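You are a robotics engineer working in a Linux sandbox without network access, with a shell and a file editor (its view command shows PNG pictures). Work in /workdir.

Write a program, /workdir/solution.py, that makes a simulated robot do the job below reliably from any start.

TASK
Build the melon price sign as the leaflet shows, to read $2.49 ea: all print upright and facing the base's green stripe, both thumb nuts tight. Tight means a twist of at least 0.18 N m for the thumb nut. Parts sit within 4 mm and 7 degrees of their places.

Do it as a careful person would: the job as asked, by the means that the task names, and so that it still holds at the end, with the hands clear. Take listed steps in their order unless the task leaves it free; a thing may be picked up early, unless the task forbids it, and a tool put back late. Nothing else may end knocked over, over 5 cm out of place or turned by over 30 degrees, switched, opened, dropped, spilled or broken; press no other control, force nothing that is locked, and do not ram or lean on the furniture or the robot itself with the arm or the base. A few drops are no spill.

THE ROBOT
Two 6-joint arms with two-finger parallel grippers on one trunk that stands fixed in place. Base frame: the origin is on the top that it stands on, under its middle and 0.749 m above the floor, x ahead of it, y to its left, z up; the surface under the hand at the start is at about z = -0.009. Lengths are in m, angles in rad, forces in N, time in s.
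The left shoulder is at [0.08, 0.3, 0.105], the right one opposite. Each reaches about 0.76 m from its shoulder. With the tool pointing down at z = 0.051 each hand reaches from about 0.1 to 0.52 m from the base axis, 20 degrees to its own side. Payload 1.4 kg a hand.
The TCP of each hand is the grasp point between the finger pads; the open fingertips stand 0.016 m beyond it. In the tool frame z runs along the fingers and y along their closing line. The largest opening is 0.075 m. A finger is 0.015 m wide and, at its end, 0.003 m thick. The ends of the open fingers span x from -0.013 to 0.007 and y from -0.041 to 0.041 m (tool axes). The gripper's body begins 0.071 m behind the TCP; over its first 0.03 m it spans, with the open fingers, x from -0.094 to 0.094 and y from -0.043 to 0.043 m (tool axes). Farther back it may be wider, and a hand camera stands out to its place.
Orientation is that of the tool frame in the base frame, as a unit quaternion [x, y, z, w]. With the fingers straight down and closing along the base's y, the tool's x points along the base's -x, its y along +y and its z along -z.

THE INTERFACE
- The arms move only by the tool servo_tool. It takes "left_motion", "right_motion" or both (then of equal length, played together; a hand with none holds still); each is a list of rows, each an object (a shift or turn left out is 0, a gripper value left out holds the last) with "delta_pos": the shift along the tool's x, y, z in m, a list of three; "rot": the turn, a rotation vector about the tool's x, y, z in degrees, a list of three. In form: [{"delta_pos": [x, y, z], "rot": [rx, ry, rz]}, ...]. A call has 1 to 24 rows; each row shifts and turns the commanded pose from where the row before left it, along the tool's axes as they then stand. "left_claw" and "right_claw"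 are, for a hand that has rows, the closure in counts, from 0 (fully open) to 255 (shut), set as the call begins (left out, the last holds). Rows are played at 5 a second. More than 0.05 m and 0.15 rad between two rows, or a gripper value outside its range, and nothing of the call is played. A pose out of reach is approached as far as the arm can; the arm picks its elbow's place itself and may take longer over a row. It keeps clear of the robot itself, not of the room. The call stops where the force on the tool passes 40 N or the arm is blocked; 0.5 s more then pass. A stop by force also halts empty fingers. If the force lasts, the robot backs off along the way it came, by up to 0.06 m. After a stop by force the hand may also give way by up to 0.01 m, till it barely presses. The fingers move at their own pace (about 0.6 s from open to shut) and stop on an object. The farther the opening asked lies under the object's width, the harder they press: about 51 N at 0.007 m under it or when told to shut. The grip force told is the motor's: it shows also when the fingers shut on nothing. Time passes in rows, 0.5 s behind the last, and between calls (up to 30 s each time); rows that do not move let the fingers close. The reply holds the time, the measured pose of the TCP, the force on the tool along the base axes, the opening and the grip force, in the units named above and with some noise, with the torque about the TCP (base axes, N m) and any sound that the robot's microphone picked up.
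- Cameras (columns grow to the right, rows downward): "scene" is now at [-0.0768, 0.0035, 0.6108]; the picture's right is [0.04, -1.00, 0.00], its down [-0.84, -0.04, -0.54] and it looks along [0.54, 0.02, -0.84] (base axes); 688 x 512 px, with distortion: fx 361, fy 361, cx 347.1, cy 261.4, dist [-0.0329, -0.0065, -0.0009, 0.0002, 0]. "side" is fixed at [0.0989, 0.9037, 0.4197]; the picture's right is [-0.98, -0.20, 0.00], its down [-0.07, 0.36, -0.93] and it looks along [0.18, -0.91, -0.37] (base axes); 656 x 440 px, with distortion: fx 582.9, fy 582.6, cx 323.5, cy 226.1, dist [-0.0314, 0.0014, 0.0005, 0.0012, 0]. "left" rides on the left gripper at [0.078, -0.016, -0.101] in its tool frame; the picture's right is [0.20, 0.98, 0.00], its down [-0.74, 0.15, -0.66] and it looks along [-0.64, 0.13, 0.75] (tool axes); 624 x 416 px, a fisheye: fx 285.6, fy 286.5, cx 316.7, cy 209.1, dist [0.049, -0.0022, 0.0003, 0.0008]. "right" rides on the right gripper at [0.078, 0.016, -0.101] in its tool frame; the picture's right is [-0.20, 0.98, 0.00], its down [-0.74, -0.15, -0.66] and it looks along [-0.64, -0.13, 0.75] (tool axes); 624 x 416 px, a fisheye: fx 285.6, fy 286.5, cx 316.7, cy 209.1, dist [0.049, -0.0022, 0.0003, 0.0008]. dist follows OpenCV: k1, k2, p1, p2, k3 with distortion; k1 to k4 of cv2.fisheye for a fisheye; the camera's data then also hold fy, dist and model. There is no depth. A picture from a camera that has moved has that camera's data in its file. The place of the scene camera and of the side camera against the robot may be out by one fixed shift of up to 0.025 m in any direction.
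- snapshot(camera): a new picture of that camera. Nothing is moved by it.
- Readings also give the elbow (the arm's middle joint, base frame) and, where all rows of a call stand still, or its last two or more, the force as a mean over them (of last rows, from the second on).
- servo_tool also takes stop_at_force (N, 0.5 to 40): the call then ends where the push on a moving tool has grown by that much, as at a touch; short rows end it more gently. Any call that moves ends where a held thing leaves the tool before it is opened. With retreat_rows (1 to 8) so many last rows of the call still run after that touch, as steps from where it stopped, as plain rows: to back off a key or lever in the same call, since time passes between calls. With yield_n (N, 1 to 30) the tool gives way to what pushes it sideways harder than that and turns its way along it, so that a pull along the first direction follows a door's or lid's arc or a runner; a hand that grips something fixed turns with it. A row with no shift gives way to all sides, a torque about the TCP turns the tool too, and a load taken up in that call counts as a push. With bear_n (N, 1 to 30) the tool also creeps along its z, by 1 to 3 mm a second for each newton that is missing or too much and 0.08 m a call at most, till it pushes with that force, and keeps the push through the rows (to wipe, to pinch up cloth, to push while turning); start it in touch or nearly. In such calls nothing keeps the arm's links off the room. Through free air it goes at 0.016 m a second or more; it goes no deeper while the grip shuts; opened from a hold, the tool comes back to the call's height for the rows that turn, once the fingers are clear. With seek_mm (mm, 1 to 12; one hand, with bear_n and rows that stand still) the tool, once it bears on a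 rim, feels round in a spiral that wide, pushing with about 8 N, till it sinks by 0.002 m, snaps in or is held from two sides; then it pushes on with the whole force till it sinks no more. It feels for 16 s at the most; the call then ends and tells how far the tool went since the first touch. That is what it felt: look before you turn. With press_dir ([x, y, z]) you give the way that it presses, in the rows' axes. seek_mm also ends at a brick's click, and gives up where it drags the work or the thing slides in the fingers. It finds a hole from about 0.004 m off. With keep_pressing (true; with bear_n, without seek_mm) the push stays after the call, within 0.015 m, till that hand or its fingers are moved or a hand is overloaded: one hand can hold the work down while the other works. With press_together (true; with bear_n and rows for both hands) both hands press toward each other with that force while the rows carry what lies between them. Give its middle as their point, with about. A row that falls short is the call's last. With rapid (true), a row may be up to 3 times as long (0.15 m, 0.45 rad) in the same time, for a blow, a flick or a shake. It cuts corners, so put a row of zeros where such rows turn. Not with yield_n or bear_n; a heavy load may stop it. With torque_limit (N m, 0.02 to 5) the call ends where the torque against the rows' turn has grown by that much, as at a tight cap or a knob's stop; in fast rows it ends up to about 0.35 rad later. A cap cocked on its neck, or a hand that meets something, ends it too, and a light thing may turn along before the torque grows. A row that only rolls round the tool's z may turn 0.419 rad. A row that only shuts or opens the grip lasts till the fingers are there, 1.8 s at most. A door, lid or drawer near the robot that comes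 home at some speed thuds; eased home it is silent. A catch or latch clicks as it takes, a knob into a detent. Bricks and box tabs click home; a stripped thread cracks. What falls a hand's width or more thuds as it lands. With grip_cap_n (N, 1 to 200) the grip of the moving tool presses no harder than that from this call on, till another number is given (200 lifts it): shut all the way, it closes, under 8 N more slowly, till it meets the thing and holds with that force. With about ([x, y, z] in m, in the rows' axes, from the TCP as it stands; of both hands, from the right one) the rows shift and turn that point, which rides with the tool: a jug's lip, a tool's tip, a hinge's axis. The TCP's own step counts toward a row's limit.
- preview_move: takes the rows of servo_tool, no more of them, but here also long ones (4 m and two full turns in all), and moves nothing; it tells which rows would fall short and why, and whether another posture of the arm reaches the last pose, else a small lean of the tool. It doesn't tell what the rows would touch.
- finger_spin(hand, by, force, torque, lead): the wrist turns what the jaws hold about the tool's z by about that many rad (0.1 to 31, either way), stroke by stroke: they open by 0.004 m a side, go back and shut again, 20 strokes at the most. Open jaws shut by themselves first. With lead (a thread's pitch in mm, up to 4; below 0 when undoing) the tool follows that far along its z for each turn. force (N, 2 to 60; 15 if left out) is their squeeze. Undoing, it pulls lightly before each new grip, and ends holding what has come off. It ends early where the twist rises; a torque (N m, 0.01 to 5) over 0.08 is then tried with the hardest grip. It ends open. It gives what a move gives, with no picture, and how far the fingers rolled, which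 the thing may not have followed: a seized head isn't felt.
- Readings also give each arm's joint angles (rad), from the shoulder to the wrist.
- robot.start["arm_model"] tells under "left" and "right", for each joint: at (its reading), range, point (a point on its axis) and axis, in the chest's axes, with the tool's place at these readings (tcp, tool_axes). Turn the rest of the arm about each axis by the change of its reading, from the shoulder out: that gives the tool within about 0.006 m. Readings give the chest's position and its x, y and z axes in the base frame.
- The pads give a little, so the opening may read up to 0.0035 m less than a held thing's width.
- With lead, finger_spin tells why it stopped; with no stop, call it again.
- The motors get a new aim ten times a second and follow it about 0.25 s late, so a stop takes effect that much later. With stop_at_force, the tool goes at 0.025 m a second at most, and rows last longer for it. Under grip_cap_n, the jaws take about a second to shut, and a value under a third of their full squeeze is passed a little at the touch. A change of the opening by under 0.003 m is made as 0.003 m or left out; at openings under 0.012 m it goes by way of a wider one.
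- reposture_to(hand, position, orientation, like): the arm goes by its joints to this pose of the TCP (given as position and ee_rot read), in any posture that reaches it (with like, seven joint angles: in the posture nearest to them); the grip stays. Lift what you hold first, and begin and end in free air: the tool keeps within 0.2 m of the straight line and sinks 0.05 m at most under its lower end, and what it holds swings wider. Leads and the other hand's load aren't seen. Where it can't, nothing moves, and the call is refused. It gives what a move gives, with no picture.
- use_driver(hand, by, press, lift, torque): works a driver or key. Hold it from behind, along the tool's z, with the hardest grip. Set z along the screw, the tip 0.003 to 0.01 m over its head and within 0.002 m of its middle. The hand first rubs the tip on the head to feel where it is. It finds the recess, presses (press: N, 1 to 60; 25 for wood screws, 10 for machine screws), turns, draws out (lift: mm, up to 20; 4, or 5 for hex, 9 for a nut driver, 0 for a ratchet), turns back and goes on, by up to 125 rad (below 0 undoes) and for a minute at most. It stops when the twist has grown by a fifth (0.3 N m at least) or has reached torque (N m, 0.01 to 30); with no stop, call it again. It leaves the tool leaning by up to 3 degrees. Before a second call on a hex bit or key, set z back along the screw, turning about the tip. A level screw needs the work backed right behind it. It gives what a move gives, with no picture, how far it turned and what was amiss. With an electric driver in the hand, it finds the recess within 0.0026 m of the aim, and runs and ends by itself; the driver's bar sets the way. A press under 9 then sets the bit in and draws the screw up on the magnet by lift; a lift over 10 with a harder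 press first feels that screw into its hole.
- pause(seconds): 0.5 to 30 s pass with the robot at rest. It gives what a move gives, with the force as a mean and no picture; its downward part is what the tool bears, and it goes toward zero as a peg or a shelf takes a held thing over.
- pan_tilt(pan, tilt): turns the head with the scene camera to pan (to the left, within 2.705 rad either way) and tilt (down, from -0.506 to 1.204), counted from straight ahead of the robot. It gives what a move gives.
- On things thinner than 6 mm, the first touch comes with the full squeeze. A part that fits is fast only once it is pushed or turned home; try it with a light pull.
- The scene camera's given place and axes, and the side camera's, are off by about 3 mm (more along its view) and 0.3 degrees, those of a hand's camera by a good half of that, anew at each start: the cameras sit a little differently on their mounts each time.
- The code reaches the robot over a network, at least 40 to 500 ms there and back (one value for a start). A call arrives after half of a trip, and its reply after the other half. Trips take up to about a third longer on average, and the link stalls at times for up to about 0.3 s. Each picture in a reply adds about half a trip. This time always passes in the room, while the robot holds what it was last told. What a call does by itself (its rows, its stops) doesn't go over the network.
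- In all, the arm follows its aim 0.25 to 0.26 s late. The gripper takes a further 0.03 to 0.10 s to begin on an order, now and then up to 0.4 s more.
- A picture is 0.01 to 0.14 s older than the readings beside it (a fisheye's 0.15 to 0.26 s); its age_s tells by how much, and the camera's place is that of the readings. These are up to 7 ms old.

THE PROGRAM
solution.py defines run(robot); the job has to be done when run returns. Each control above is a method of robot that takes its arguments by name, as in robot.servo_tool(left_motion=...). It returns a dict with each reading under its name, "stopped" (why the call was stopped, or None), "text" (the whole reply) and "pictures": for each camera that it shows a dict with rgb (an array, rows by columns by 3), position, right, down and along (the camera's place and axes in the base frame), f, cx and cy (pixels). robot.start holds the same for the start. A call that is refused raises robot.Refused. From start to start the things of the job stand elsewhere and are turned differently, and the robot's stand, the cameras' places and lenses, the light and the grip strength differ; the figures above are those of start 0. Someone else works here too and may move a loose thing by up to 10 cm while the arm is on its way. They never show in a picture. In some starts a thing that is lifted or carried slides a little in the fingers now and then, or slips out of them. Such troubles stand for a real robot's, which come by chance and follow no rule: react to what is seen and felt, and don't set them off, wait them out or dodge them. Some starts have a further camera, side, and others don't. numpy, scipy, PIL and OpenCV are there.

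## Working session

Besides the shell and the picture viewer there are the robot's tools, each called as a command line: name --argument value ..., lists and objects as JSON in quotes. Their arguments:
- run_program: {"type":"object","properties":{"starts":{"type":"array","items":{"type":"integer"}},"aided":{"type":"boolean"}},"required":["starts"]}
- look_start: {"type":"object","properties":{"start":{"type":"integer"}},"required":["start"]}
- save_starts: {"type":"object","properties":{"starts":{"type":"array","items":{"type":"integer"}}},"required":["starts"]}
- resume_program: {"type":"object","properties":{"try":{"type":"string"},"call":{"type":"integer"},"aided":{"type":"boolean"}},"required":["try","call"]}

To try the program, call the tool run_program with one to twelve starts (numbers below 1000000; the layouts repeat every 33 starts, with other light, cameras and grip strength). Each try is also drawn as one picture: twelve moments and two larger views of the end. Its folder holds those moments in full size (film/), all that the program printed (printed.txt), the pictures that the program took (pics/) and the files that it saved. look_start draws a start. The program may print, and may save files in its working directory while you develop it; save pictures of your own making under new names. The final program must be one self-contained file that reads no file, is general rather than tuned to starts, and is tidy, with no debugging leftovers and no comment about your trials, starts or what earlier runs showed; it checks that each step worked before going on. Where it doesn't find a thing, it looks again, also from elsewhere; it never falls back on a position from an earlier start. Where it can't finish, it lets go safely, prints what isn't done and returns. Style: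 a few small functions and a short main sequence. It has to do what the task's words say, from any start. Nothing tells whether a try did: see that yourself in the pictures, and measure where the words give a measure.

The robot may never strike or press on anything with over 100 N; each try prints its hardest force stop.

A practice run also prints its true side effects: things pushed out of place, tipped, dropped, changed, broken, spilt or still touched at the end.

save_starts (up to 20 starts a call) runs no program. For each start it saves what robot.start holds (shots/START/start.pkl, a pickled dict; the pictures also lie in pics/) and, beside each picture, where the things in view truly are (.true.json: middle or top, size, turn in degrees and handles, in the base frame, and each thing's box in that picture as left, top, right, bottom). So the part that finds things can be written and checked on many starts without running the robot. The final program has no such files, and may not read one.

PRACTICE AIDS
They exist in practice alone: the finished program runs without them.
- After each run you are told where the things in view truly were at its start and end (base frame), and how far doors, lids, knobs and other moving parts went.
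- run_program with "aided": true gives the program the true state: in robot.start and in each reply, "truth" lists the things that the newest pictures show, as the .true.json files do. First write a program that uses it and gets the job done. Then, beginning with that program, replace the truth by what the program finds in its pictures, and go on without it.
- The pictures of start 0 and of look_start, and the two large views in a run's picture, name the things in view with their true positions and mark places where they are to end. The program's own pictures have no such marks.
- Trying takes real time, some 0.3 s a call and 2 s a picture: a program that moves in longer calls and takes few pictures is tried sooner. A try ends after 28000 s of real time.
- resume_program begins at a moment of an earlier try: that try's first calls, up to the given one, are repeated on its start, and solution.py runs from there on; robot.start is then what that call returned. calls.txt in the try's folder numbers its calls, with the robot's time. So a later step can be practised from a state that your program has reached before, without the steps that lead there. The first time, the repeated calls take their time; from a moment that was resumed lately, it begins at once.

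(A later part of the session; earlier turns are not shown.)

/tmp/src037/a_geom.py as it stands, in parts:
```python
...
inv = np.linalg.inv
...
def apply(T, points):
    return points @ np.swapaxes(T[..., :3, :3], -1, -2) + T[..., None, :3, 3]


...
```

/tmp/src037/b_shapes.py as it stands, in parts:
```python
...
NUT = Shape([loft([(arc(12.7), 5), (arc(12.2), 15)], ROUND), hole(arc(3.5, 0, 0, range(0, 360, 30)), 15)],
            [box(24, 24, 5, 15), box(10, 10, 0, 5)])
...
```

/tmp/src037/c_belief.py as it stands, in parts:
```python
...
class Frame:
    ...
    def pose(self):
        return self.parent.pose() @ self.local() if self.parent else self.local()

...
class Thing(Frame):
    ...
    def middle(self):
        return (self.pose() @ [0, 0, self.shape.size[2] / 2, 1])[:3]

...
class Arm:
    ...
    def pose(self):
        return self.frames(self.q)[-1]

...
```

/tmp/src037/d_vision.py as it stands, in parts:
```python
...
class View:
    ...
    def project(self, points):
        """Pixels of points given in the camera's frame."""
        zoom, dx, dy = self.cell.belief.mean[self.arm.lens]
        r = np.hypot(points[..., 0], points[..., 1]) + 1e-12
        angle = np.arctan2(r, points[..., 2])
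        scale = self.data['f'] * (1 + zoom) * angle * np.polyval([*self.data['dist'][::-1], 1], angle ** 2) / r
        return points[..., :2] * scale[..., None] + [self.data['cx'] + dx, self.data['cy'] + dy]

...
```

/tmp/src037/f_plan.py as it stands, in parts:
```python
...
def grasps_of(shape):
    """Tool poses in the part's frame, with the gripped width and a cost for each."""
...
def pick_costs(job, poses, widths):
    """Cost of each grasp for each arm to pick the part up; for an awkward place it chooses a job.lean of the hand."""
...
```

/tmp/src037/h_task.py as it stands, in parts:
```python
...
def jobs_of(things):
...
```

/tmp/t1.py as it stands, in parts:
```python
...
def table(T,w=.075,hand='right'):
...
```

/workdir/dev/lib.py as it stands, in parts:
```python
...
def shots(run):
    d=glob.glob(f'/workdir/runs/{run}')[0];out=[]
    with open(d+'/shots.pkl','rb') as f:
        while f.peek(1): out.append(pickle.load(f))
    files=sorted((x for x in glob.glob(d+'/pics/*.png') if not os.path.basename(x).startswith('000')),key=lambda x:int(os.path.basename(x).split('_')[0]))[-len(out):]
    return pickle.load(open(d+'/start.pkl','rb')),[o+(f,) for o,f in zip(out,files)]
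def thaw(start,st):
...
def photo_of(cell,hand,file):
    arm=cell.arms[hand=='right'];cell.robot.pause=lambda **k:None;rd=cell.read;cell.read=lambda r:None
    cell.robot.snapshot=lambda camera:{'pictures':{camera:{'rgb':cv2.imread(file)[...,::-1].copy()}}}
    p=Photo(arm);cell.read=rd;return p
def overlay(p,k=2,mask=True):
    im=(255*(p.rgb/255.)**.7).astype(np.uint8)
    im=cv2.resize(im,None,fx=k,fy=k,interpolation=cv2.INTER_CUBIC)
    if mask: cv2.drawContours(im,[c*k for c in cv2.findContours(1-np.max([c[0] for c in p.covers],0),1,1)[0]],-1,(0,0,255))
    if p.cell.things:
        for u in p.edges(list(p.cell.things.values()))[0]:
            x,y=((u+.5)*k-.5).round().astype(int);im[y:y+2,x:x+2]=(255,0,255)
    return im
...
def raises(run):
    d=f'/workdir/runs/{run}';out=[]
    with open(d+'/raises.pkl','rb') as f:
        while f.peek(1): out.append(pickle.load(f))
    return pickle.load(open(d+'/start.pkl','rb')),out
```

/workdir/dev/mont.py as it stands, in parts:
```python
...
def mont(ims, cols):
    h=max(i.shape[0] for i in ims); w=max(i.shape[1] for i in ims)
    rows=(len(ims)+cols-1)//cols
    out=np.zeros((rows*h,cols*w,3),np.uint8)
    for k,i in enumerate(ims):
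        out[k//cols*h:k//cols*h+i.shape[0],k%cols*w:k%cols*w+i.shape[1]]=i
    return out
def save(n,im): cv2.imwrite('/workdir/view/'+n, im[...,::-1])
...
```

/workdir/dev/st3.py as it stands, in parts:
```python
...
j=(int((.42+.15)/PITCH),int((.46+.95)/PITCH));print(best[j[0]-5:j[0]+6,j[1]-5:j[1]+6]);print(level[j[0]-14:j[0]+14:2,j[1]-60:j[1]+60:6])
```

run_program --starts '[183,184,185,189,192,193,194,195,196,197,198,199]'

```text
start 183: the program ran to its end; ended at 3472 s after 2153 calls; force stops 0; side effects: none; picture: runs/037_start183/film.png
truly, at the start (base frame, m): sign base middle [0.27, 0.171, 0.01], turned 60.0 degrees; nine tile middle [0.151, 0.538, 0.038], turned -63.0 degrees; dollar tile middle [0.175, 0.49, 0.038], turned -63.0 degrees; two tile middle [0.223, 0.393, 0.038], turned -63.0 degrees; each tile middle [0.237, 0.521, 0.07], turned -63.0 degrees; four tile middle [0.262, 0.473, 0.07], turned -63.0 degrees; grooved post middle [0.52, 0.456, 0.086], turned -111.0 degrees; grooved post middle [0.498, 0.4, 0.086], turned -111.0 degrees; origin strip middle [0.427, -0.228, 0.007], turned 79.0 degrees; name panel middle [0.194, -0.149, 0.025], turned -102.0 degrees; cross bar middle [0.325, -0.158, 0.004], turned -111.0 degrees; melon topper middle [0.442, 0.258, 0.035], turned -111.0 degrees; star topper middle [0.472, 0.335, 0.046], turned -111.0 degrees; thumb nut middle [0.438, 0.1, 0.005], turned 38.0 degrees; thumb nut middle [0.456, 0.006, 0.005], turned -65.0 degrees; five tile middle [0.206, 0.572, 0.072], turned -65.0 degrees
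truly, at the end (base frame, m): sign base middle [0.27, 0.171, 0.01], turned 60.0 degrees; nine tile middle [0.291, 0.206, 0.044], turned 60.0 degrees; dollar tile middle [0.229, 0.1, 0.044], turned 59.0 degrees; two tile middle [0.249, 0.135, 0.044], turned 60.0 degrees; each tile middle [0.311, 0.241, 0.044], turned 60.0 degrees; four tile middle [0.27, 0.171, 0.044], turned 60.0 degrees; grooved post middle [0.328, 0.27, 0.086], turned -120.0 degrees; grooved post middle [0.212, 0.071, 0.086], turned 59.0 degrees; origin strip middle [0.27, 0.171, 0.088], turned 60.0 degrees; name panel middle [0.27, 0.17, 0.12], turned 60.0 degrees; cross bar middle [0.269, 0.171, 0.151], turned -120.0 degrees; melon topper middle [0.247, 0.132, 0.17], turned 60.0 degrees; star topper middle [0.29, 0.212, 0.181], turned 60.0 degrees; thumb nut middle [0.33, 0.273, 0.164], turned 116.0 degrees; thumb nut middle [0.21, 0.068, 0.164], turned -149.0 degrees; three tile middle [0.286, 0.425, 0.07], turned -63.0 degrees
nut 1: stopped in row 7 (left hand): the held thing left the tool; the commanded pose is now the measured one
The sign is built.

start 184: the program ran to its end; ended at 2989 s after 2106 calls; force stops 0; side effects: none; picture: runs/037_start184/film.png
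truly, at the start (base frame, m): sign base middle [0.283, 0.163, 0.005], turned -84.0 degrees; nine tile middle [0.223, 0.562, 0.033], turned -110.0 degrees; dollar tile middle [0.205, 0.511, 0.033], turned -110.0 degrees; two tile middle [0.169, 0.409, 0.033], turned -110.0 degrees; each tile middle [0.271, 0.487, 0.065], turned -110.0 degrees; four tile middle [0.253, 0.436, 0.065], turned -110.0 degrees; grooved post middle [0.442, 0.495, 0.081], turned -81.0 degrees; grooved post middle [0.451, 0.435, 0.081], turned -81.0 degrees; origin strip middle [0.108, 0.008, 0.002], turned -92.0 degrees; name panel middle [0.351, -0.157, 0.021], turned -85.0 degrees; cross bar middle [0.496, -0.086, -0.001], turned -88.0 degrees; melon topper middle [0.474, 0.285, 0.03], turned -81.0 degrees; star topper middle [0.462, 0.366, 0.042], turned -81.0 degrees; thumb nut middle [0.378, 0.184, 0.001], turned -98.0 degrees; thumb nut middle [0.178, 0.218, 0.001], turned -6.0 degrees; five tile middle [0.289, 0.538, 0.065], turned -110.0 degrees
truly, at the end (base frame, m): sign base middle [0.283, 0.163, 0.005], turned -84.0 degrees; nine tile middle [0.288, 0.123, 0.039], turned -83.0 degrees; dollar tile middle [0.275, 0.245, 0.039], turned -84.0 degrees; two tile middle [0.281, 0.204, 0.039], turned -84.0 degrees; each tile middle [0.292, 0.082, 0.039], turned -84.0 degrees; four tile middle [0.284, 0.163, 0.039], turned -84.0 degrees; grooved post middle [0.296, 0.048, 0.081], turned 95.0 degrees; grooved post middle [0.271, 0.279, 0.081], turned -84.0 degrees; origin strip middle [0.284, 0.162, 0.083], turned -84.0 degrees; name panel middle [0.284, 0.162, 0.116], turned -84.0 degrees; cross bar middle [0.285, 0.164, 0.146], turned -84.0 degrees; melon topper middle [0.279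, 0.209, 0.165], turned -84.0 degrees; star topper middle [0.289, 0.12, 0.177], turned -83.0 degrees; thumb nut middle [0.271, 0.282, 0.16], turned -15.0 degrees; thumb nut middle [0.296, 0.045, 0.16], turned -114.0 degrees; three tile middle [0.235, 0.385, 0.065], turned -110.0 degrees
tile 9: the tile 9 is not between the fingers
The sign is built.

start 185: the program ran to its end; ended at 2571 s after 1995 calls; force stops 0; side effects: none; picture: runs/037_start185/film.png
truly, at the start (base frame, m): sign base middle [0.283, -0.147, 0.01], turned -104.0 degrees; nine tile middle [0.186, 0.253, 0.038], turned -77.0 degrees; dollar tile middle [0.198, 0.2, 0.038], turned -77.0 degrees; two tile middle [0.222, 0.095, 0.038], turned -77.0 degrees; each tile middle [0.266, 0.215, 0.07], turned -77.0 degrees; four tile middle [0.278, 0.163, 0.07], turned -77.0 degrees; grooved post middle [0.435, 0.218, 0.086], turned -88.0 degrees; grooved post middle [0.436, 0.158, 0.086], turned -88.0 degrees; origin strip middle [0.439, -0.346, 0.007], turned 104.0 degrees; name panel middle [0.249, -0.504, 0.025], turned -108.0 degrees; cross bar middle [0.354, -0.509, 0.004], turned -95.0 degrees; melon topper middle [0.441, 0.006, 0.035], turned -88.0 degrees; star topper middle [0.439, 0.088, 0.046], turned -88.0 degrees; thumb nut middle [0.148, -0.057, 0.005], turned -63.0 degrees; thumb nut middle [0.139, -0.201, 0.005], turned -176.0 degrees; five tile middle [0.254, 0.268, 0.07], turned -77.0 degrees
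truly, at the end (base frame, m): sign base middle [0.283, -0.147, 0.01], turned -104.0 degrees; nine tile middle [0.273, -0.186, 0.044], turned -104.0 degrees; dollar tile middle [0.303, -0.067, 0.044], turned -103.0 degrees; two tile middle [0.293, -0.107, 0.044], turned -104.0 degrees; each tile middle [0.264, -0.226, 0.044], turned -104.0 degrees; four tile middle [0.283, -0.147, 0.044], turned -104.0 degrees; grooved post middle [0.256, -0.259, 0.086], turned 76.0 degrees; grooved post middle [0.31, -0.034, 0.086], turned -104.0 degrees; origin strip middle [0.283, -0.146, 0.088], turned -104.0 degrees; name panel middle [0.284, -0.146, 0.12], turned -104.0 degrees; cross bar middle [0.283, -0.146, 0.151], turned 77.0 degrees; melon topper middle [0.294, -0.102, 0.17], turned -103.0 degrees; star topper middle [0.274, -0.19, 0.181], turned -103.0 degrees; thumb nut middle [0.311, -0.031, 0.164], turned -158.0 degrees; thumb nut middle [0.256, -0.261, 0.164], turned -168.0 degrees; five tile middle [0.254, 0.268, 0.07], turned -77.0 degrees
cross bar: the cross bar is not where it was
The sign is built.

start 189: the program ran to its end; ended at 2841 s after 2011 calls; force stops 0; side effects: none; picture: runs/037_start189/film.png
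truly, at the start (base frame, m): sign base middle [0.274, 0.124, 0.003], turned 89.0 degrees; nine tile middle [0.26, 0.536, 0.031], turned -115.0 degrees; dollar tile middle [0.237, 0.487, 0.031], turned -115.0 degrees; two tile middle [0.192, 0.389, 0.031], turned -115.0 degrees; each tile middle [0.301, 0.457, 0.063], turned -115.0 degrees; four tile middle [0.278, 0.408, 0.063], turned -115.0 degrees; grooved post middle [0.44, 0.554, 0.079], turned -98.0 degrees; grooved post middle [0.431, 0.494, 0.079], turned -98.0 degrees; origin strip middle [0.132, -0.015, 0.0], turned -87.0 degrees; name panel middle [0.274, -0.183, 0.018], turned -91.0 degrees; cross bar middle [0.389, -0.171, -0.003], turned -83.0 degrees; melon topper middle [0.411, 0.343, 0.028], turned -98.0 degrees; star topper middle [0.422, 0.425, 0.039], turned -98.0 degrees; thumb nut middle [0.481, -0.16, -0.002], turned -138.0 degrees; thumb nut middle [0.372, 0.111, -0.002], turned -103.0 degrees; five tile middle [0.324, 0.506, 0.063], turned -115.0 degrees
truly, at the end (base frame, m): sign base middle [0.274, 0.124, 0.003], turned 89.0 degrees; nine tile middle [0.275, 0.164, 0.037], turned 89.0 degrees; dollar tile middle [0.272, 0.042, 0.037], turned 89.0 degrees; two tile middle [0.274, 0.083, 0.037], turned 89.0 degrees; each tile middle [0.276, 0.206, 0.037], turned 90.0 degrees; four tile middle [0.274, 0.124, 0.037], turned 89.0 degrees; grooved post middle [0.276, 0.24, 0.079], turned -92.0 degrees; grooved post middle [0.272, 0.008, 0.079], turned 88.0 degrees; origin strip middle [0.274, 0.124, 0.081], turned 89.0 degrees; name panel middle [0.274, 0.123, 0.113], turned 89.0 degrees; cross bar middle [0.273, 0.124, 0.143], turned -91.0 degrees; melon topper middle [0.272, 0.079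, 0.162], turned 89.0 degrees; star topper middle [0.274, 0.169, 0.174], turned 89.0 degrees; thumb nut middle [0.272, 0.005, 0.157], turned -98.0 degrees; thumb nut middle [0.277, 0.243, 0.157], turned -38.0 degrees; three tile middle [0.255, 0.359, 0.063], turned -115.0 degrees
nut 2: the nut 2 is not where it was
The sign is built.

start 192: the program ran to its end; ended at 3472 s after 2358 calls; force stops 0; side effects: none; picture: runs/037_start192/film.png
truly, at the start (base frame, m): sign base middle [0.232, -0.215, 0.011], turned 86.0 degrees; nine tile middle [0.163, 0.167, 0.039], turned -68.0 degrees; dollar tile middle [0.183, 0.117, 0.039], turned -68.0 degrees; two tile middle [0.223, 0.017, 0.039], turned -68.0 degrees; each tile middle [0.248, 0.143, 0.071], turned -68.0 degrees; four tile middle [0.268, 0.093, 0.071], turned -68.0 degrees; grooved post middle [0.448, 0.098, 0.087], turned -83.0 degrees; grooved post middle [0.456, 0.039, 0.087], turned -83.0 degrees; origin strip middle [0.061, -0.528, 0.008], turned 91.0 degrees; name panel middle [0.27, -0.509, 0.026], turned -97.0 degrees; cross bar middle [0.363, -0.596, 0.005], turned -88.0 degrees; melon topper middle [0.475, -0.112, 0.036], turned -83.0 degrees; star topper middle [0.464, -0.031, 0.047], turned -83.0 degrees; thumb nut middle [0.379, -0.178, 0.006], turned 42.0 degrees; thumb nut middle [0.351, -0.069, 0.006], turned -17.0 degrees; five tile middle [0.228, 0.193, 0.071], turned -68.0 degrees
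truly, at the end (base frame, m): sign base middle [0.232, -0.215, 0.011], turned 86.0 degrees; nine tile middle [0.235, -0.174, 0.045], turned 86.0 degrees; dollar tile middle [0.226, -0.297, 0.045], turned 86.0 degrees; two tile middle [0.229, -0.255, 0.045], turned 86.0 degrees; each tile middle [0.238, -0.133, 0.045], turned 86.0 degrees; four tile middle [0.232, -0.215, 0.045], turned 86.0 degrees; grooved post middle [0.241, -0.099, 0.087], turned -94.0 degrees; grooved post middle [0.225, -0.33, 0.087], turned 86.0 degrees; origin strip middle [0.233, -0.215, 0.089], turned 86.0 degrees; name panel middle [0.233, -0.215, 0.121], turned 86.0 degrees; cross bar middle [0.232, -0.214, 0.152], turned 86.0 degrees; melon topper middle [0.229, -0.258, 0.171], turned 86.0 degrees; star topper middle [0.238, -0.169, 0.182], turned 86.0 degrees; thumb nut middle [0.242, -0.096, 0.165], turned 104.0 degrees; thumb nut middle [0.225, -0.333, 0.165], turned -36.0 degrees; five tile middle [0.228, 0.193, 0.071], turned -68.0 degrees
nut 1: the nut 1 drags on its seat
The sign is built.

start 193: the program ran to its end; ended at 5383 s after 4158 calls; force stops 0; side effects: none; picture: runs/037_start193/film.png
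truly, at the start (base frame, m): sign base middle [0.394, 0.098, 0.011], turned -36.0 degrees; nine tile middle [0.291, 0.559, 0.039], turned -120.0 degrees; dollar tile middle [0.264, 0.512, 0.039], turned -120.0 degrees; two tile middle [0.209, 0.419, 0.039], turned -120.0 degrees; each tile middle [0.324, 0.477, 0.071], turned -120.0 degrees; four tile middle [0.297, 0.43, 0.071], turned -120.0 degrees; grooved post middle [0.463, 0.493, 0.087], turned -78.0 degrees; grooved post middle [0.476, 0.434, 0.087], turned -78.0 degrees; origin strip middle [0.115, -0.075, 0.008], turned -79.0 degrees; name panel middle [0.315, -0.192, 0.027], turned -92.0 degrees; cross bar middle [0.477, -0.199, 0.005], turned -85.0 degrees; melon topper middle [0.507, 0.285, 0.036], turned -78.0 degrees; star topper middle [0.49, 0.365, 0.048], turned -78.0 degrees; thumb nut middle [0.162, 0.151, 0.007], turned 172.0 degrees; thumb nut middle [0.289, 0.308, 0.007], turned 140.0 degrees; seven tile middle [0.237, 0.466, 0.039], turned -120.0 degrees
truly, at the end (base frame, m): sign base middle [0.394, 0.098, 0.011], turned -36.0 degrees; nine tile middle [0.427, 0.074, 0.045], turned -36.0 degrees; dollar tile middle [0.328, 0.146, 0.045], turned -36.0 degrees; two tile middle [0.361, 0.122, 0.045], turned -36.0 degrees; each tile middle [0.46, 0.049, 0.045], turned -36.0 degrees; four tile middle [0.394, 0.098, 0.045], turned -36.0 degrees; grooved post middle [0.487, 0.03, 0.087], turned 144.0 degrees; grooved post middle [0.301, 0.167, 0.087], turned -37.0 degrees; origin strip middle [0.394, 0.098, 0.089], turned -36.0 degrees; name panel middle [0.393, 0.098, 0.122], turned -36.0 degrees; cross bar middle [0.393, 0.098, 0.152], turned -36.0 degrees; melon topper middle [0.507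, 0.285, 0.036], turned -78.0 degrees; star topper middle [0.49, 0.365, 0.048], turned -78.0 degrees; thumb nut middle [0.298, 0.168, 0.166], turned -90.0 degrees; thumb nut middle [0.488, 0.028, 0.172], turned -153.0 degrees; three tile middle [0.27, 0.384, 0.071], turned -120.0 degrees
tile $: the tile $ drags on its seat
name panel: the name panel does not go in
name panel: the name panel does not go in
name panel: the name panel drags on its seat
nut 2: the nut 2 does not go in
nut 2: the nut 2 does not go in
nut 2: the nut 2 sticks
nut 2: the nut 2 drags on its seat
nut 2: the nut 2 drags on its seat
nut 2: the nut 2 does not go in
nut 2: no room to put down the nut 2
nut 2: the nut 2 did not stay in its place
nut 2: no grasp for the nut 2
nut 2: the nut 2 is not where it was
Not done (the nut 2 is not where it was): nut 2, star topper, melon topper

start 194: the program ran to its end; ended at 2573 s after 1997 calls; force stops 0; side effects: none; picture: runs/037_start194/film.png
truly, at the start (base frame, m): sign base middle [0.269, 0.054, 0.009], turned 87.0 degrees; nine tile middle [0.242, 0.423, 0.037], turned -76.0 degrees; dollar tile middle [0.254, 0.37, 0.037], turned -76.0 degrees; two tile middle [0.28, 0.265, 0.037], turned -76.0 degrees; each tile middle [0.322, 0.387, 0.069], turned -76.0 degrees; four tile middle [0.335, 0.334, 0.069], turned -76.0 degrees; grooved post middle [0.501, 0.472, 0.085], turned -108.0 degrees; grooved post middle [0.482, 0.414, 0.085], turned -108.0 degrees; origin strip middle [0.151, -0.158, 0.006], turned -99.0 degrees; name panel middle [0.305, -0.23, 0.025], turned -97.0 degrees; cross bar middle [0.511, -0.247, 0.003], turned -147.0 degrees; melon topper middle [0.434, 0.27, 0.034], turned -108.0 degrees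; star topper middle [0.46, 0.348, 0.046], turned -108.0 degrees; thumb nut middle [0.412, 0.09, 0.005], turned 93.0 degrees; thumb nut middle [0.509, 0.164, 0.005], turned 96.0 degrees; panel holder middle [0.28, -0.227, 0.004], turned -97.0 degrees
truly, at the end (base frame, m): sign base middle [0.269, 0.054, 0.009], turned 87.0 degrees; nine tile middle [0.271, 0.094, 0.043], turned 87.0 degrees; dollar tile middle [0.265, -0.028, 0.043], turned 87.0 degrees; two tile middle [0.265, 0.013, 0.043], turned 87.0 degrees; each tile middle [0.274, 0.135, 0.043], turned 87.0 degrees; four tile middle [0.269, 0.054, 0.043], turned 87.0 degrees; grooved post middle [0.275, 0.169, 0.085], turned -94.0 degrees; grooved post middle [0.263, -0.062, 0.085], turned 87.0 degrees; origin strip middle [0.269, 0.054, 0.087], turned 87.0 degrees; name panel middle [0.269, 0.054, 0.12], turned 87.0 degrees; cross bar middle [0.268, 0.054, 0.15], turned -93.0 degrees; melon topper middle [0.266, 0.009, 0.169], turned 88.0 degrees; star topper middle [0.271, 0.098, 0.181], turned 87.0 degrees; thumb nut middle [0.263, -0.065, 0.164], turned 65.0 degrees; thumb nut middle [0.276, 0.172, 0.164], turned 43.0 degrees; five tile middle [0.31, 0.439, 0.069], turned -76.0 degrees
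The sign is built.

start 195: the program ran to its end; ended at 2545 s after 2008 calls; force stops 0; side effects: none; picture: runs/037_start195/film.png
truly, at the start (base frame, m): sign base middle [0.265, -0.1, 0.011], turned -109.0 degrees; nine tile middle [0.252, 0.274, 0.039], turned -105.0 degrees; dollar tile middle [0.238, 0.222, 0.039], turned -105.0 degrees; two tile middle [0.211, 0.117, 0.039], turned -105.0 degrees; each tile middle [0.306, 0.204, 0.071], turned -105.0 degrees; four tile middle [0.292, 0.152, 0.071], turned -105.0 degrees; grooved post middle [0.414, 0.292, 0.087], turned -91.0 degrees; grooved post middle [0.413, 0.231, 0.087], turned -91.0 degrees; origin strip middle [0.49, -0.194, 0.008], turned -94.0 degrees; name panel middle [0.318, -0.447, 0.026], turned -88.0 degrees; cross bar middle [0.475, -0.461, 0.005], turned 67.0 degrees; melon topper middle [0.411, 0.08, 0.036], turned -91.0 degrees; star topper middle [0.412, 0.162, 0.047], turned -91.0 degrees; thumb nut middle [0.166, -0.3, 0.006], turned 72.0 degrees; thumb nut middle [0.469, -0.046, 0.006], turned 114.0 degrees; five tile middle [0.32, 0.256, 0.071], turned -105.0 degrees
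truly, at the end (base frame, m): sign base middle [0.265, -0.1, 0.011], turned -109.0 degrees; nine tile middle [0.252, -0.138, 0.045], turned -109.0 degrees; dollar tile middle [0.291, -0.022, 0.045], turned -109.0 degrees; two tile middle [0.278, -0.061, 0.045], turned -109.0 degrees; each tile middle [0.239, -0.177, 0.045], turned -109.0 degrees; four tile middle [0.265, -0.1, 0.045], turned -109.0 degrees; grooved post middle [0.228, -0.209, 0.087], turned 71.0 degrees; grooved post middle [0.302, 0.01, 0.087], turned -109.0 degrees; origin strip middle [0.265, -0.1, 0.089], turned -109.0 degrees; name panel middle [0.265, -0.1, 0.121], turned -109.0 degrees; cross bar middle [0.266, -0.1, 0.152], turned 71.0 degrees; melon topper middle [0.281, -0.057, 0.171], turned -108.0 degrees; star topper middle [0.252, -0.142, 0.182], turned -109.0 degrees; thumb nut middle [0.227, -0.212, 0.165], turned 164.0 degrees; thumb nut middle [0.303, 0.012, 0.165], turned 96.0 degrees; five tile middle [0.32, 0.256, 0.071], turned -105.0 degrees
The sign is built.

start 196: the program ran to its end; ended at 2429 s after 1808 calls; force stops 0; side effects: none; picture: runs/037_start196/film.png
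truly, at the start (base frame, m): sign base middle [0.321, 0.078, 0.011], turned -93.0 degrees; nine tile middle [0.281, 0.459, 0.039], turned -96.0 degrees; dollar tile middle [0.275, 0.405, 0.039], turned -96.0 degrees; two tile middle [0.265, 0.297, 0.039], turned -96.0 degrees; each tile middle [0.345, 0.398, 0.071], turned -96.0 degrees; four tile middle [0.34, 0.344, 0.071], turned -96.0 degrees; grooved post middle [0.459, 0.433, 0.087], turned -78.0 degrees; grooved post middle [0.471, 0.374, 0.087], turned -78.0 degrees; origin strip middle [0.103, -0.029, 0.008], turned -72.0 degrees; name panel middle [0.324, -0.233, 0.027], turned -91.0 degrees; cross bar middle [0.431, -0.125, 0.005], turned 104.0 degrees; melon topper middle [0.503, 0.225, 0.036], turned -78.0 degrees; star topper middle [0.486, 0.305, 0.048], turned -78.0 degrees; thumb nut middle [0.13, 0.252, 0.007], turned 82.0 degrees; thumb nut middle [0.239, 0.198, 0.007], turned 8.0 degrees; three tile middle [0.334, 0.29, 0.071], turned -96.0 degrees
truly, at the end (base frame, m): 
nut 2: the nut 2 did not stay in its place
nut 2: no grasp for the nut 2
nut 2: no grasp for the nut 2
nut 2: no grasp for the nut 2
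nut 2: no grasp for the nut 2
nut 2: no grasp for the nut 2
nut 2: no grasp for the nut 2
nut 2: no grasp for the nut 2
nut 2: no grasp for the nut 2
nut 2: no grasp for the nut 2
Not done (no grasp for the nut 2): nut 2, melon topper, star topper

start 197: the program ran to its end; ended at 2529 s after 1874 calls; force stops 0; side effects: none; picture: runs/037_start197/film.png
truly, at the start (base frame, m): sign base middle [0.274, -0.237, 0.008], turned -88.0 degrees; nine tile middle [0.069, 0.132, 0.036], turned -73.0 degrees; dollar tile middle [0.085, 0.081, 0.036], turned -73.0 degrees; two tile middle [0.116, -0.023, 0.036], turned -73.0 degrees; each tile middle [0.152, 0.101, 0.068], turned -73.0 degrees; four tile middle [0.168, 0.049, 0.068], turned -73.0 degrees; grooved post middle [0.303, 0.181, 0.084], turned -77.0 degrees; grooved post middle [0.317, 0.123, 0.084], turned -77.0 degrees; origin strip middle [0.308, -0.534, 0.013], turned -87.0 degrees; name panel middle [0.358, -0.531, 0.024], turned -87.0 degrees; cross bar middle [0.201, -0.472, 0.002], turned -90.0 degrees; melon topper middle [0.352, -0.025, 0.033], turned -77.0 degrees; star topper middle [0.333, 0.055, 0.045], turned -77.0 degrees; thumb nut middle [0.435, -0.359, 0.004], turned 82.0 degrees; thumb nut middle [0.4, -0.209, 0.004], turned -101.0 degrees; leaflet middle [0.559, -0.086, 0.129], turned -89.0 degrees
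truly, at the end (base frame, m): sign base middle [0.274, -0.237, 0.008], turned -88.0 degrees; nine tile middle [0.276, -0.278, 0.042], turned -88.0 degrees; dollar tile middle [0.271, -0.155, 0.042], turned -88.0 degrees; two tile middle [0.273, -0.196, 0.042], turned -88.0 degrees; each tile middle [0.277, -0.319, 0.042], turned -88.0 degrees; four tile middle [0.274, -0.237, 0.042], turned -88.0 degrees; grooved post middle [0.278, -0.353, 0.084], turned 91.0 degrees; grooved post middle [0.27, -0.121, 0.084], turned -89.0 degrees; origin strip middle [0.274, -0.237, 0.086], turned -88.0 degrees; name panel middle [0.274, -0.237, 0.119], turned -88.0 degrees; cross bar middle [0.275, -0.236, 0.149], turned -88.0 degrees; melon topper middle [0.273, -0.191, 0.168], turned -88.0 degrees; star topper middle [0.275, -0.281, 0.18], turned -88.0 degrees; thumb nut middle [0.27, -0.118, 0.163], turned 130.0 degrees; thumb nut middle [0.278, -0.356, 0.163], turned -71.0 degrees; five tile middle [0.136, 0.153, 0.068], turned -73.0 degrees
The sign is built.

start 198: the program ran to its end; ended at 3040 s after 2026 calls; force stops 0; side effects: none; picture: runs/037_start198/film.png
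truly, at the start (base frame, m): sign base middle [0.299, 0.091, 0.009], turned 85.0 degrees; nine tile middle [0.248, 0.494, 0.037], turned -103.0 degrees; dollar tile middle [0.235, 0.441, 0.037], turned -103.0 degrees; two tile middle [0.211, 0.336, 0.037], turned -103.0 degrees; each tile middle [0.304, 0.425, 0.069], turned -103.0 degrees; four tile middle [0.292, 0.373, 0.069], turned -103.0 degrees; grooved post middle [0.502, 0.411, 0.085], turned -106.0 degrees; grooved post middle [0.485, 0.353, 0.085], turned -106.0 degrees; origin strip middle [0.422, -0.269, 0.006], turned -92.0 degrees; name panel middle [0.348, -0.201, 0.025], turned -81.0 degrees; cross bar middle [0.545, -0.226, 0.003], turned 104.0 degrees; melon topper middle [0.442, 0.207, 0.034], turned -106.0 degrees; star topper middle [0.465, 0.286, 0.046], turned -106.0 degrees; thumb nut middle [0.166, -0.109, 0.005], turned -155.0 degrees; thumb nut middle [0.404, 0.057, 0.005], turned 59.0 degrees; panel holder middle [0.323, -0.205, 0.004], turned -81.0 degrees
truly, at the end (base frame, m): sign base middle [0.299, 0.091, 0.009], turned 85.0 degrees; nine tile middle [0.303, 0.131, 0.043], turned 85.0 degrees; dollar tile middle [0.292, 0.009, 0.043], turned 85.0 degrees; two tile middle [0.296, 0.05, 0.043], turned 85.0 degrees; each tile middle [0.307, 0.172, 0.043], turned 85.0 degrees; four tile middle [0.299, 0.09, 0.043], turned 85.0 degrees; grooved post middle [0.31, 0.206, 0.085], turned -95.0 degrees; grooved post middle [0.289, -0.025, 0.085], turned 85.0 degrees; origin strip middle [0.3, 0.091, 0.087], turned 85.0 degrees; name panel middle [0.3, 0.091, 0.12], turned 85.0 degrees; cross bar middle [0.3, 0.09, 0.15], turned -94.0 degrees; melon topper middle [0.296, 0.045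, 0.169], turned 86.0 degrees; star topper middle [0.301, 0.135, 0.18], turned 86.0 degrees; thumb nut middle [0.289, -0.027, 0.164], turned -142.0 degrees; thumb nut middle [0.31, 0.209, 0.164], turned 140.0 degrees; three tile middle [0.28, 0.32, 0.069], turned -103.0 degrees
cross bar: the right arm is at the end of its reach
star topper: the star topper does not go in
The sign is built.

start 199: the program ran to its end; ended at 3113 s after 1816 calls; force stops 0; side effects: none; picture: runs/037_start199/film.png
truly, at the start (base frame, m): sign base middle [0.289, 0.038, 0.005], turned -80.0 degrees; nine tile middle [0.203, 0.394, 0.033], turned -95.0 degrees; dollar tile middle [0.199, 0.34, 0.033], turned -95.0 degrees; each tile middle [0.269, 0.334, 0.065], turned -95.0 degrees; four tile middle [0.264, 0.281, 0.065], turned -95.0 degrees; grooved post middle [0.452, 0.333, 0.081], turned -83.0 degrees; grooved post middle [0.459, 0.273, 0.081], turned -83.0 degrees; origin strip middle [0.427, -0.266, 0.002], turned -94.0 degrees; name panel middle [0.321, -0.28, 0.02], turned -86.0 degrees; cross bar middle [0.483, -0.349, -0.001], turned 92.0 degrees; melon topper middle [0.477, 0.123, 0.03], turned -83.0 degrees; star topper middle [0.467, 0.204, 0.041], turned -83.0 degrees; thumb nut middle [0.192, -0.226, 0.0], turned -101.0 degrees; thumb nut middle [0.416, -0.089, 0.0], turned 27.0 degrees; panel holder middle [0.296, -0.281, 0.0], turned -86.0 degrees; three tile middle [0.26, 0.227, 0.065], turned -95.0 degrees
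truly, at the end (base frame, m): sign base middle [0.289, 0.038, 0.005], turned -80.0 degrees; nine tile middle [0.296, -0.002, 0.039], turned -80.0 degrees; dollar tile middle [0.274, 0.119, 0.039], turned -80.0 degrees; two tile middle [0.282, 0.079, 0.039], turned -80.0 degrees; each tile middle [0.303, -0.043, 0.039], turned -80.0 degrees; four tile middle [0.289, 0.038, 0.039], turned -80.0 degrees; grooved post middle [0.309, -0.076, 0.081], turned 99.0 degrees; grooved post middle [0.268, 0.152, 0.081], turned -81.0 degrees; origin strip middle [0.289, 0.038, 0.083], turned -80.0 degrees; name panel middle [0.289, 0.038, 0.115], turned -80.0 degrees; cross bar middle [0.29, 0.039, 0.146], turned -80.0 degrees; melon topper middle [0.282, 0.083, 0.165], turned -80.0 degrees; star topper middle [0.298, -0.005, 0.176], turned -80.0 degrees; thumb nut middle [0.31, -0.079, 0.159], turned -42.0 degrees; thumb nut middle [0.268, 0.155, 0.159], turned 43.0 degrees; five tile middle [0.273, 0.388, 0.065], turned -95.0 degrees
The sign is built.
```

```bash
cd /workdir; grep -n "PLAN nut\|RAISE\|STROKES" runs/037_start196/log.txt | cut -c1-150 | head -20; awk '/PLAN nut 2/{f=1} f' runs/037_start196/log.txt | cut -c1-170 | head -90
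```

```text
679:1301 PLAN nut 1 call 1196 [('left', [0.0, 0.011], 15), ('T', 0, '')] 4.88
680:1301 PLAN nut 1 call 1196 [('left', [0.0, 0.013], -25)] 4.15
681:1301 PLAN nut 1 call 1196 [('left', [0.0, 0.013], -25)] 3.78
689:1344 PLAN nut 1 call 1220 [('left', [0.0, 0.009], -25)] 3.08
728:1407 STROKES left 123.76 20.00
813:1706 PLAN nut 2 call 1450 [('right', [0.0, 0.013], -53)] 5.47
820:1742 PLAN nut 2 call 1476 [('right', [0.001, 0.015], -54)] 3.19
863:1812 RAISE the nut 2 did not stay in its place run/run/build/persist/fit/seat/release
878:1946 RAISE no grasp for the nut 2 run/build/persist/fit/fetch/plan/plan
880:1946 RAISE no grasp for the nut 2 run/build/persist/fit/fetch/plan/plan
893:2109 RAISE no grasp for the nut 2 run/build/persist/fit/fetch/plan/plan
895:2109 RAISE no grasp for the nut 2 run/build/persist/fit/fetch/plan/plan
897:2109 RAISE no grasp for the nut 2 run/build/persist/fit/fetch/plan/plan
910:2260 RAISE no grasp for the nut 2 run/build/persist/fit/fetch/plan/plan
912:2260 RAISE no grasp for the nut 2 run/build/persist/fit/fetch/plan/plan
914:2260 RAISE no grasp for the nut 2 run/build/persist/fit/fetch/plan/plan
929:2429 RAISE no grasp for the nut 2 run/build/persist/fit/fetch/plan/plan
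1706 PLAN nut 2 call 1450 [('right', [0.0, 0.013], -53)] 5.47
1722   pic 410 r [-0.4  0.3  0.2] base:9/9
1726   pic 411 r [0.4 0.4 0.8] base:7/7
1729   pic 412 r [-0.   0.1 -0. ] 
1733   pic 413 r [0.4 0.3 0.6] 
1736 GRIP 24.10
1742   pic 414 r [-0.4  0.4  0.2] nut2:24/27
1742 PLAN nut 2 call 1476 [('right', [0.001, 0.015], -54)] 3.19
1749   pic 415 r [-0.   1.  -0.6] base:6/6 nut2:23/27
1749    .. [-0.6  1.9 20.3] [-0.6  1.9 20.3] [1.4, 1.5, 0.9]
1763   pic 416 r [ 0.  -0.1 -0.1] nut2:24/28
1765    moved nut 2 [10.9 12.9  7.2 13.3] [  0.9  -1.6  -4.3 -22.3 -13.5   0.7]
1765   pic 417 l [-2.   0.3 -1.2] base:25/25 nut2:8/13
1765    .. [-4.4  4.7 16.1] [-4.4  4.7 16.1] [2.1, 1.3, 1.9]
1771   pic 418 r [ 0.1  0.3 -0.2] nut2:10/30
1772   pic 419 l [-0.1  0.  -0.2] base:25/25 nut2:5/9
1772    .. [-0.3  1.8  9. ] [-0.3  1.7  9. ] [1.1, 0.7, 1.4]
1772 STEP 0
1776   pic 420 r [-0.3  0.  -0.4] base:5/5 nut2:8/31
1778   pic 421 l [-0.  0. -0.] base:25/25 nut2:4/9
1778    .. [1.  0.2 4.5] [1.  0.2 4.5] [-0.4, 0.2, -0.5]
1781   pic 422 r [ 0.2 -0.6 -0.2] base:6/6 nut2:10/31
1782   pic 423 l [ 0.  0. -0.] base:25/25 nut2:4/10
1782    .. [-0.9 -0.3  2.5] [-0.9 -0.3  2.5] [1.0, 1.3, 0.5]
1785    moved nut 2 [ 6.9 18.2  4.8 17.8] [-0.6  0.2  4.3  6.7 15.5 -0.5]
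1785   pic 424 r [-0.   0.  -0.2] base:6/6 nut2:16/17
1787   pic 425 l [ 0.  -0.1 -0. ] base:25/25 nut2:4/8
1787    .. [-0.6  0.6  7. ] [-0.6  0.6  7. ] [0.2, -0.5, -0.2]
1787 down 1.00
1789   pic 426 r [0.2 0.1 0. ] base:8/8 nut2:14/16
1791   pic 427 l [ 0. -0. -0.] base:25/25 nut2:3/8
1791    .. [-0.4  0.1 -1.9] [-0.4  0.1 -1.9] [-1.5, -1.6, -2.5]
1791 down -1.00
1793   pic 428 r [ 0.8 -0.   0.5] base:8/8 nut2:14/16
1795   pic 429 l [-0.  0. -0.] base:25/25 nut2:4/8
1795    .. [ 1.9 -0.7 -1.7] [ 1.9 -0.7 -1.7] [1.2, 1.5, 1.1]
1795 down -3.00
1797   pic 430 r [ 0.1 -0.1 -0.1] base:8/8 nut2:15/17
1799   pic 431 l [-0.  0.  0.] base:25/25 nut2:5/8
1799    .. [ 0.9  0.2 -3.9] [ 0.9  0.2 -3.9] [2.2, 1.8, 2.1]
1800 push -7.90 [ 2.5 -1.9 -4.1]
1801 push -11.90 [ 4.9 -5.8 -4.2]
1802 push -15.90 [ 5.7 -5.8 -4.3]
1804   pic 432 r [ 0.2 -0.3 -0.1] base:6/6 nut2:14/16
1805   pic 433 l [-0.  0.  0.] base:25/25 nut2:3/8
1805    .. [ 5.8 -7.5 -4.6] [ 5.8 -7.5 -4.5] [1.4, 0.8, 2.1]
1805 heard: thud
1810   pic 434 r [-0.2  0.1 -0.1] nut2:11/24
1812   pic 435 l [-0.  0.  0.] base:25/25 nut2:4/28
1812    .. [ 0.3 -0.3 -7.4] [ 0.3 -0.2 -7.4] [0.3, -0.8, -1.6]
1812 RAISE the nut 2 did not stay in its place run/run/build/persist/fit/seat/release
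1812 SETBACK the nut 2 did not stay in its place
1885 choose base 5 [94.7 94.3  0. ]
1885 choose tile holder 9 [90.2 90.   0. ]
1885 choose panel holder 2 [95.5 95.5  0. ]
1885 choose post holder 9 [88.3 88.2  0. ]
1885 choose leaflet 9 [85.5 80.6 69.7 66.3  0. ]
1885 choose nut 2 50 [83.5 83.3 83.1 81.2 74.  73.9]
1922   pic 452 l [-0.1  0.3  0.3] base:14/21
1926    moved nut 2 [ 6.9 18.2  4.  17.7] [ -0.4   2.4   1.6 -32.6  92.  -45.4]
1926   pic 453 l [ 0.2  0.8 -0.1] base:21/27
1935   pic 454 r [-0.1  0.2 -0.2] base:27/31
1942    moved nut 2 [ 5.6 12.7  3.4 14. ] [ -0.6  -2.3  -1.8  42.  -60.1   2.9]
1942   pic 455 r [-0.  -0.3 -0.2] 
1946 choose nut 2 13 [196.7 196.  194.9 194.7 191.1 185.8]
1946 RAISE no grasp for the nut 2 run/build/persist/fit/fetch/plan/plan
1946 SETBACK no grasp for the nut 2
1946 RAISE no grasp for the nut 2 run/build/persist/fit/fetch/plan/plan
1946 SETBACK no grasp for the nut 2
2041 choose base 4 [95.  94.9  0. ]
2041 choose tile holder 9 [90.5 90.4  0. ]
2041 choose panel holder 2 [95.6 95.6  0. ]
2041 choose post holder 9 [86.9 86.7  0. ]
2041 choose leaflet 9 [85.1 81.4 68.8 68.1  0. ]
2041 choose nut 2 51 [83.3 82.1 81.  80.7 78.6 75.3]
2077   pic 472 l [-0.6 -0.   0.2] base:18/25 mepanel:1/6
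2086   pic 473 l [-1.6 -0.1 -0.7] base:10/15
2097   pic 474 r [ 0.1 -0.3  0.6] base:15/15
2104   pic 475 r [ 0.2 -0.2  0.4] base:30/31
2109 choose nut 2 13 [201.3 200.2 200.  199.7 196.8 193.5]
2109 RAISE no grasp for the nut 2 run/build/persist/fit/fetch/plan/plan
2109 SETBACK no grasp for the nut 2
2109 RAISE no grasp for the nut 2 run/build/persist/fit/fetch/plan/plan
2109 SETBACK no grasp for the nut 2
2109 RAISE no grasp for the nut 2 run/build/persist/fit/fetch/plan/plan
2109 SETBACK no grasp for the nut 2
2202 choose base 4 [94.3 94.3  0. ]
2202 choose tile holder 9 [89.8 89.8  0. ]
2202 choose panel holder 2 [95.8 95.6  0. ]
2202 choose post holder 9 [86.1 85.8  0. ]
```

View /workdir/runs/037_start196/film.png

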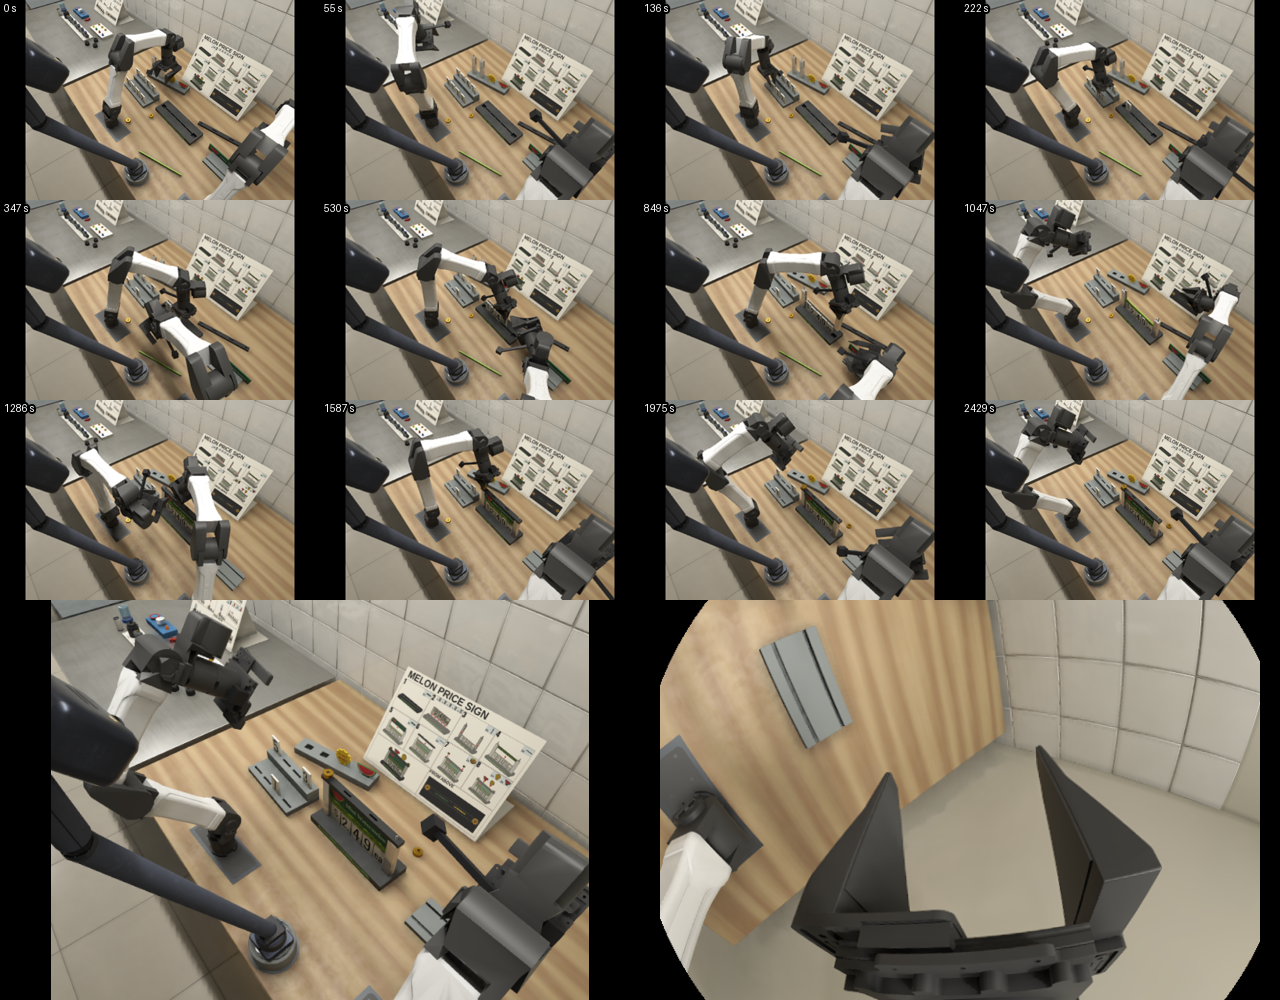

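```bash
cd /workdir/dev; cat > n196.py <<'E'
from lib import *
start,R=raises('037_start196');_,S=shots('037_start196')
poses,widths,costs=grasps_of(NUT)
for a,st,n in [r for r in R if 'no grasp' in r[0][0]][::3]:
    cell=thaw(start,st);job=[j for j in jobs_of(cell.things) if j.part.name=='nut 2'][0];T=job.part.pose();print(T[:3,2],T[:3,3]*1000,cell.table.pose()[2,3]*1000,job.part.middle()*1000)
    c=pick_costs(job,poses,widths);print(np.isfinite(c).sum(1),c.min(1))
ims=[]
for k in (413,414,416,417,418,423,424,426,430,431,432,452,453,454):
    cell=thaw(start,S[k+1][1] if k<440 else S[k][1]);[a.__dict__.update(d) for a,d in zip(cell.arms,S[k][1]['arms'])];ph=photo_of(cell,S[k][0],S[k][3]);h=cell.things['nut 2']
    u=ph.project(apply(inv(ph.arm.camera.pose()),h.middle()[None]))[0];w=110 if S[k][0]=='right' and k<440 else 66
    im=overlay(ph,3,False);im=cv2.getRectSubPix(im,(3*w,3*w),tuple(map(float,3*u)));im=cv2.resize(im,(280,280));cv2.putText(im,str(k+1),(3,15),0,.5,(255,255,255),1);ims.append(im)
save('a.png',mont(ims,5))
E
python n196.py
```

```text
[-0.03 -0.02 -1.  ] [419.82 -40.75  17.82] 2.8016056931129873 [419.66 -40.83  12.82]
[0 0] [inf inf]
[ 0. -0. -1.] [419.4  -40.96  17.61] 2.6125509728625405 [419.4  -40.96  12.61]
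[0 0] [inf inf]
[ 0. -0. -1.] [420.46 -41.38  17.64] 2.6416628781717395 [420.46 -41.38  12.64]
[0 0] [inf inf]
```

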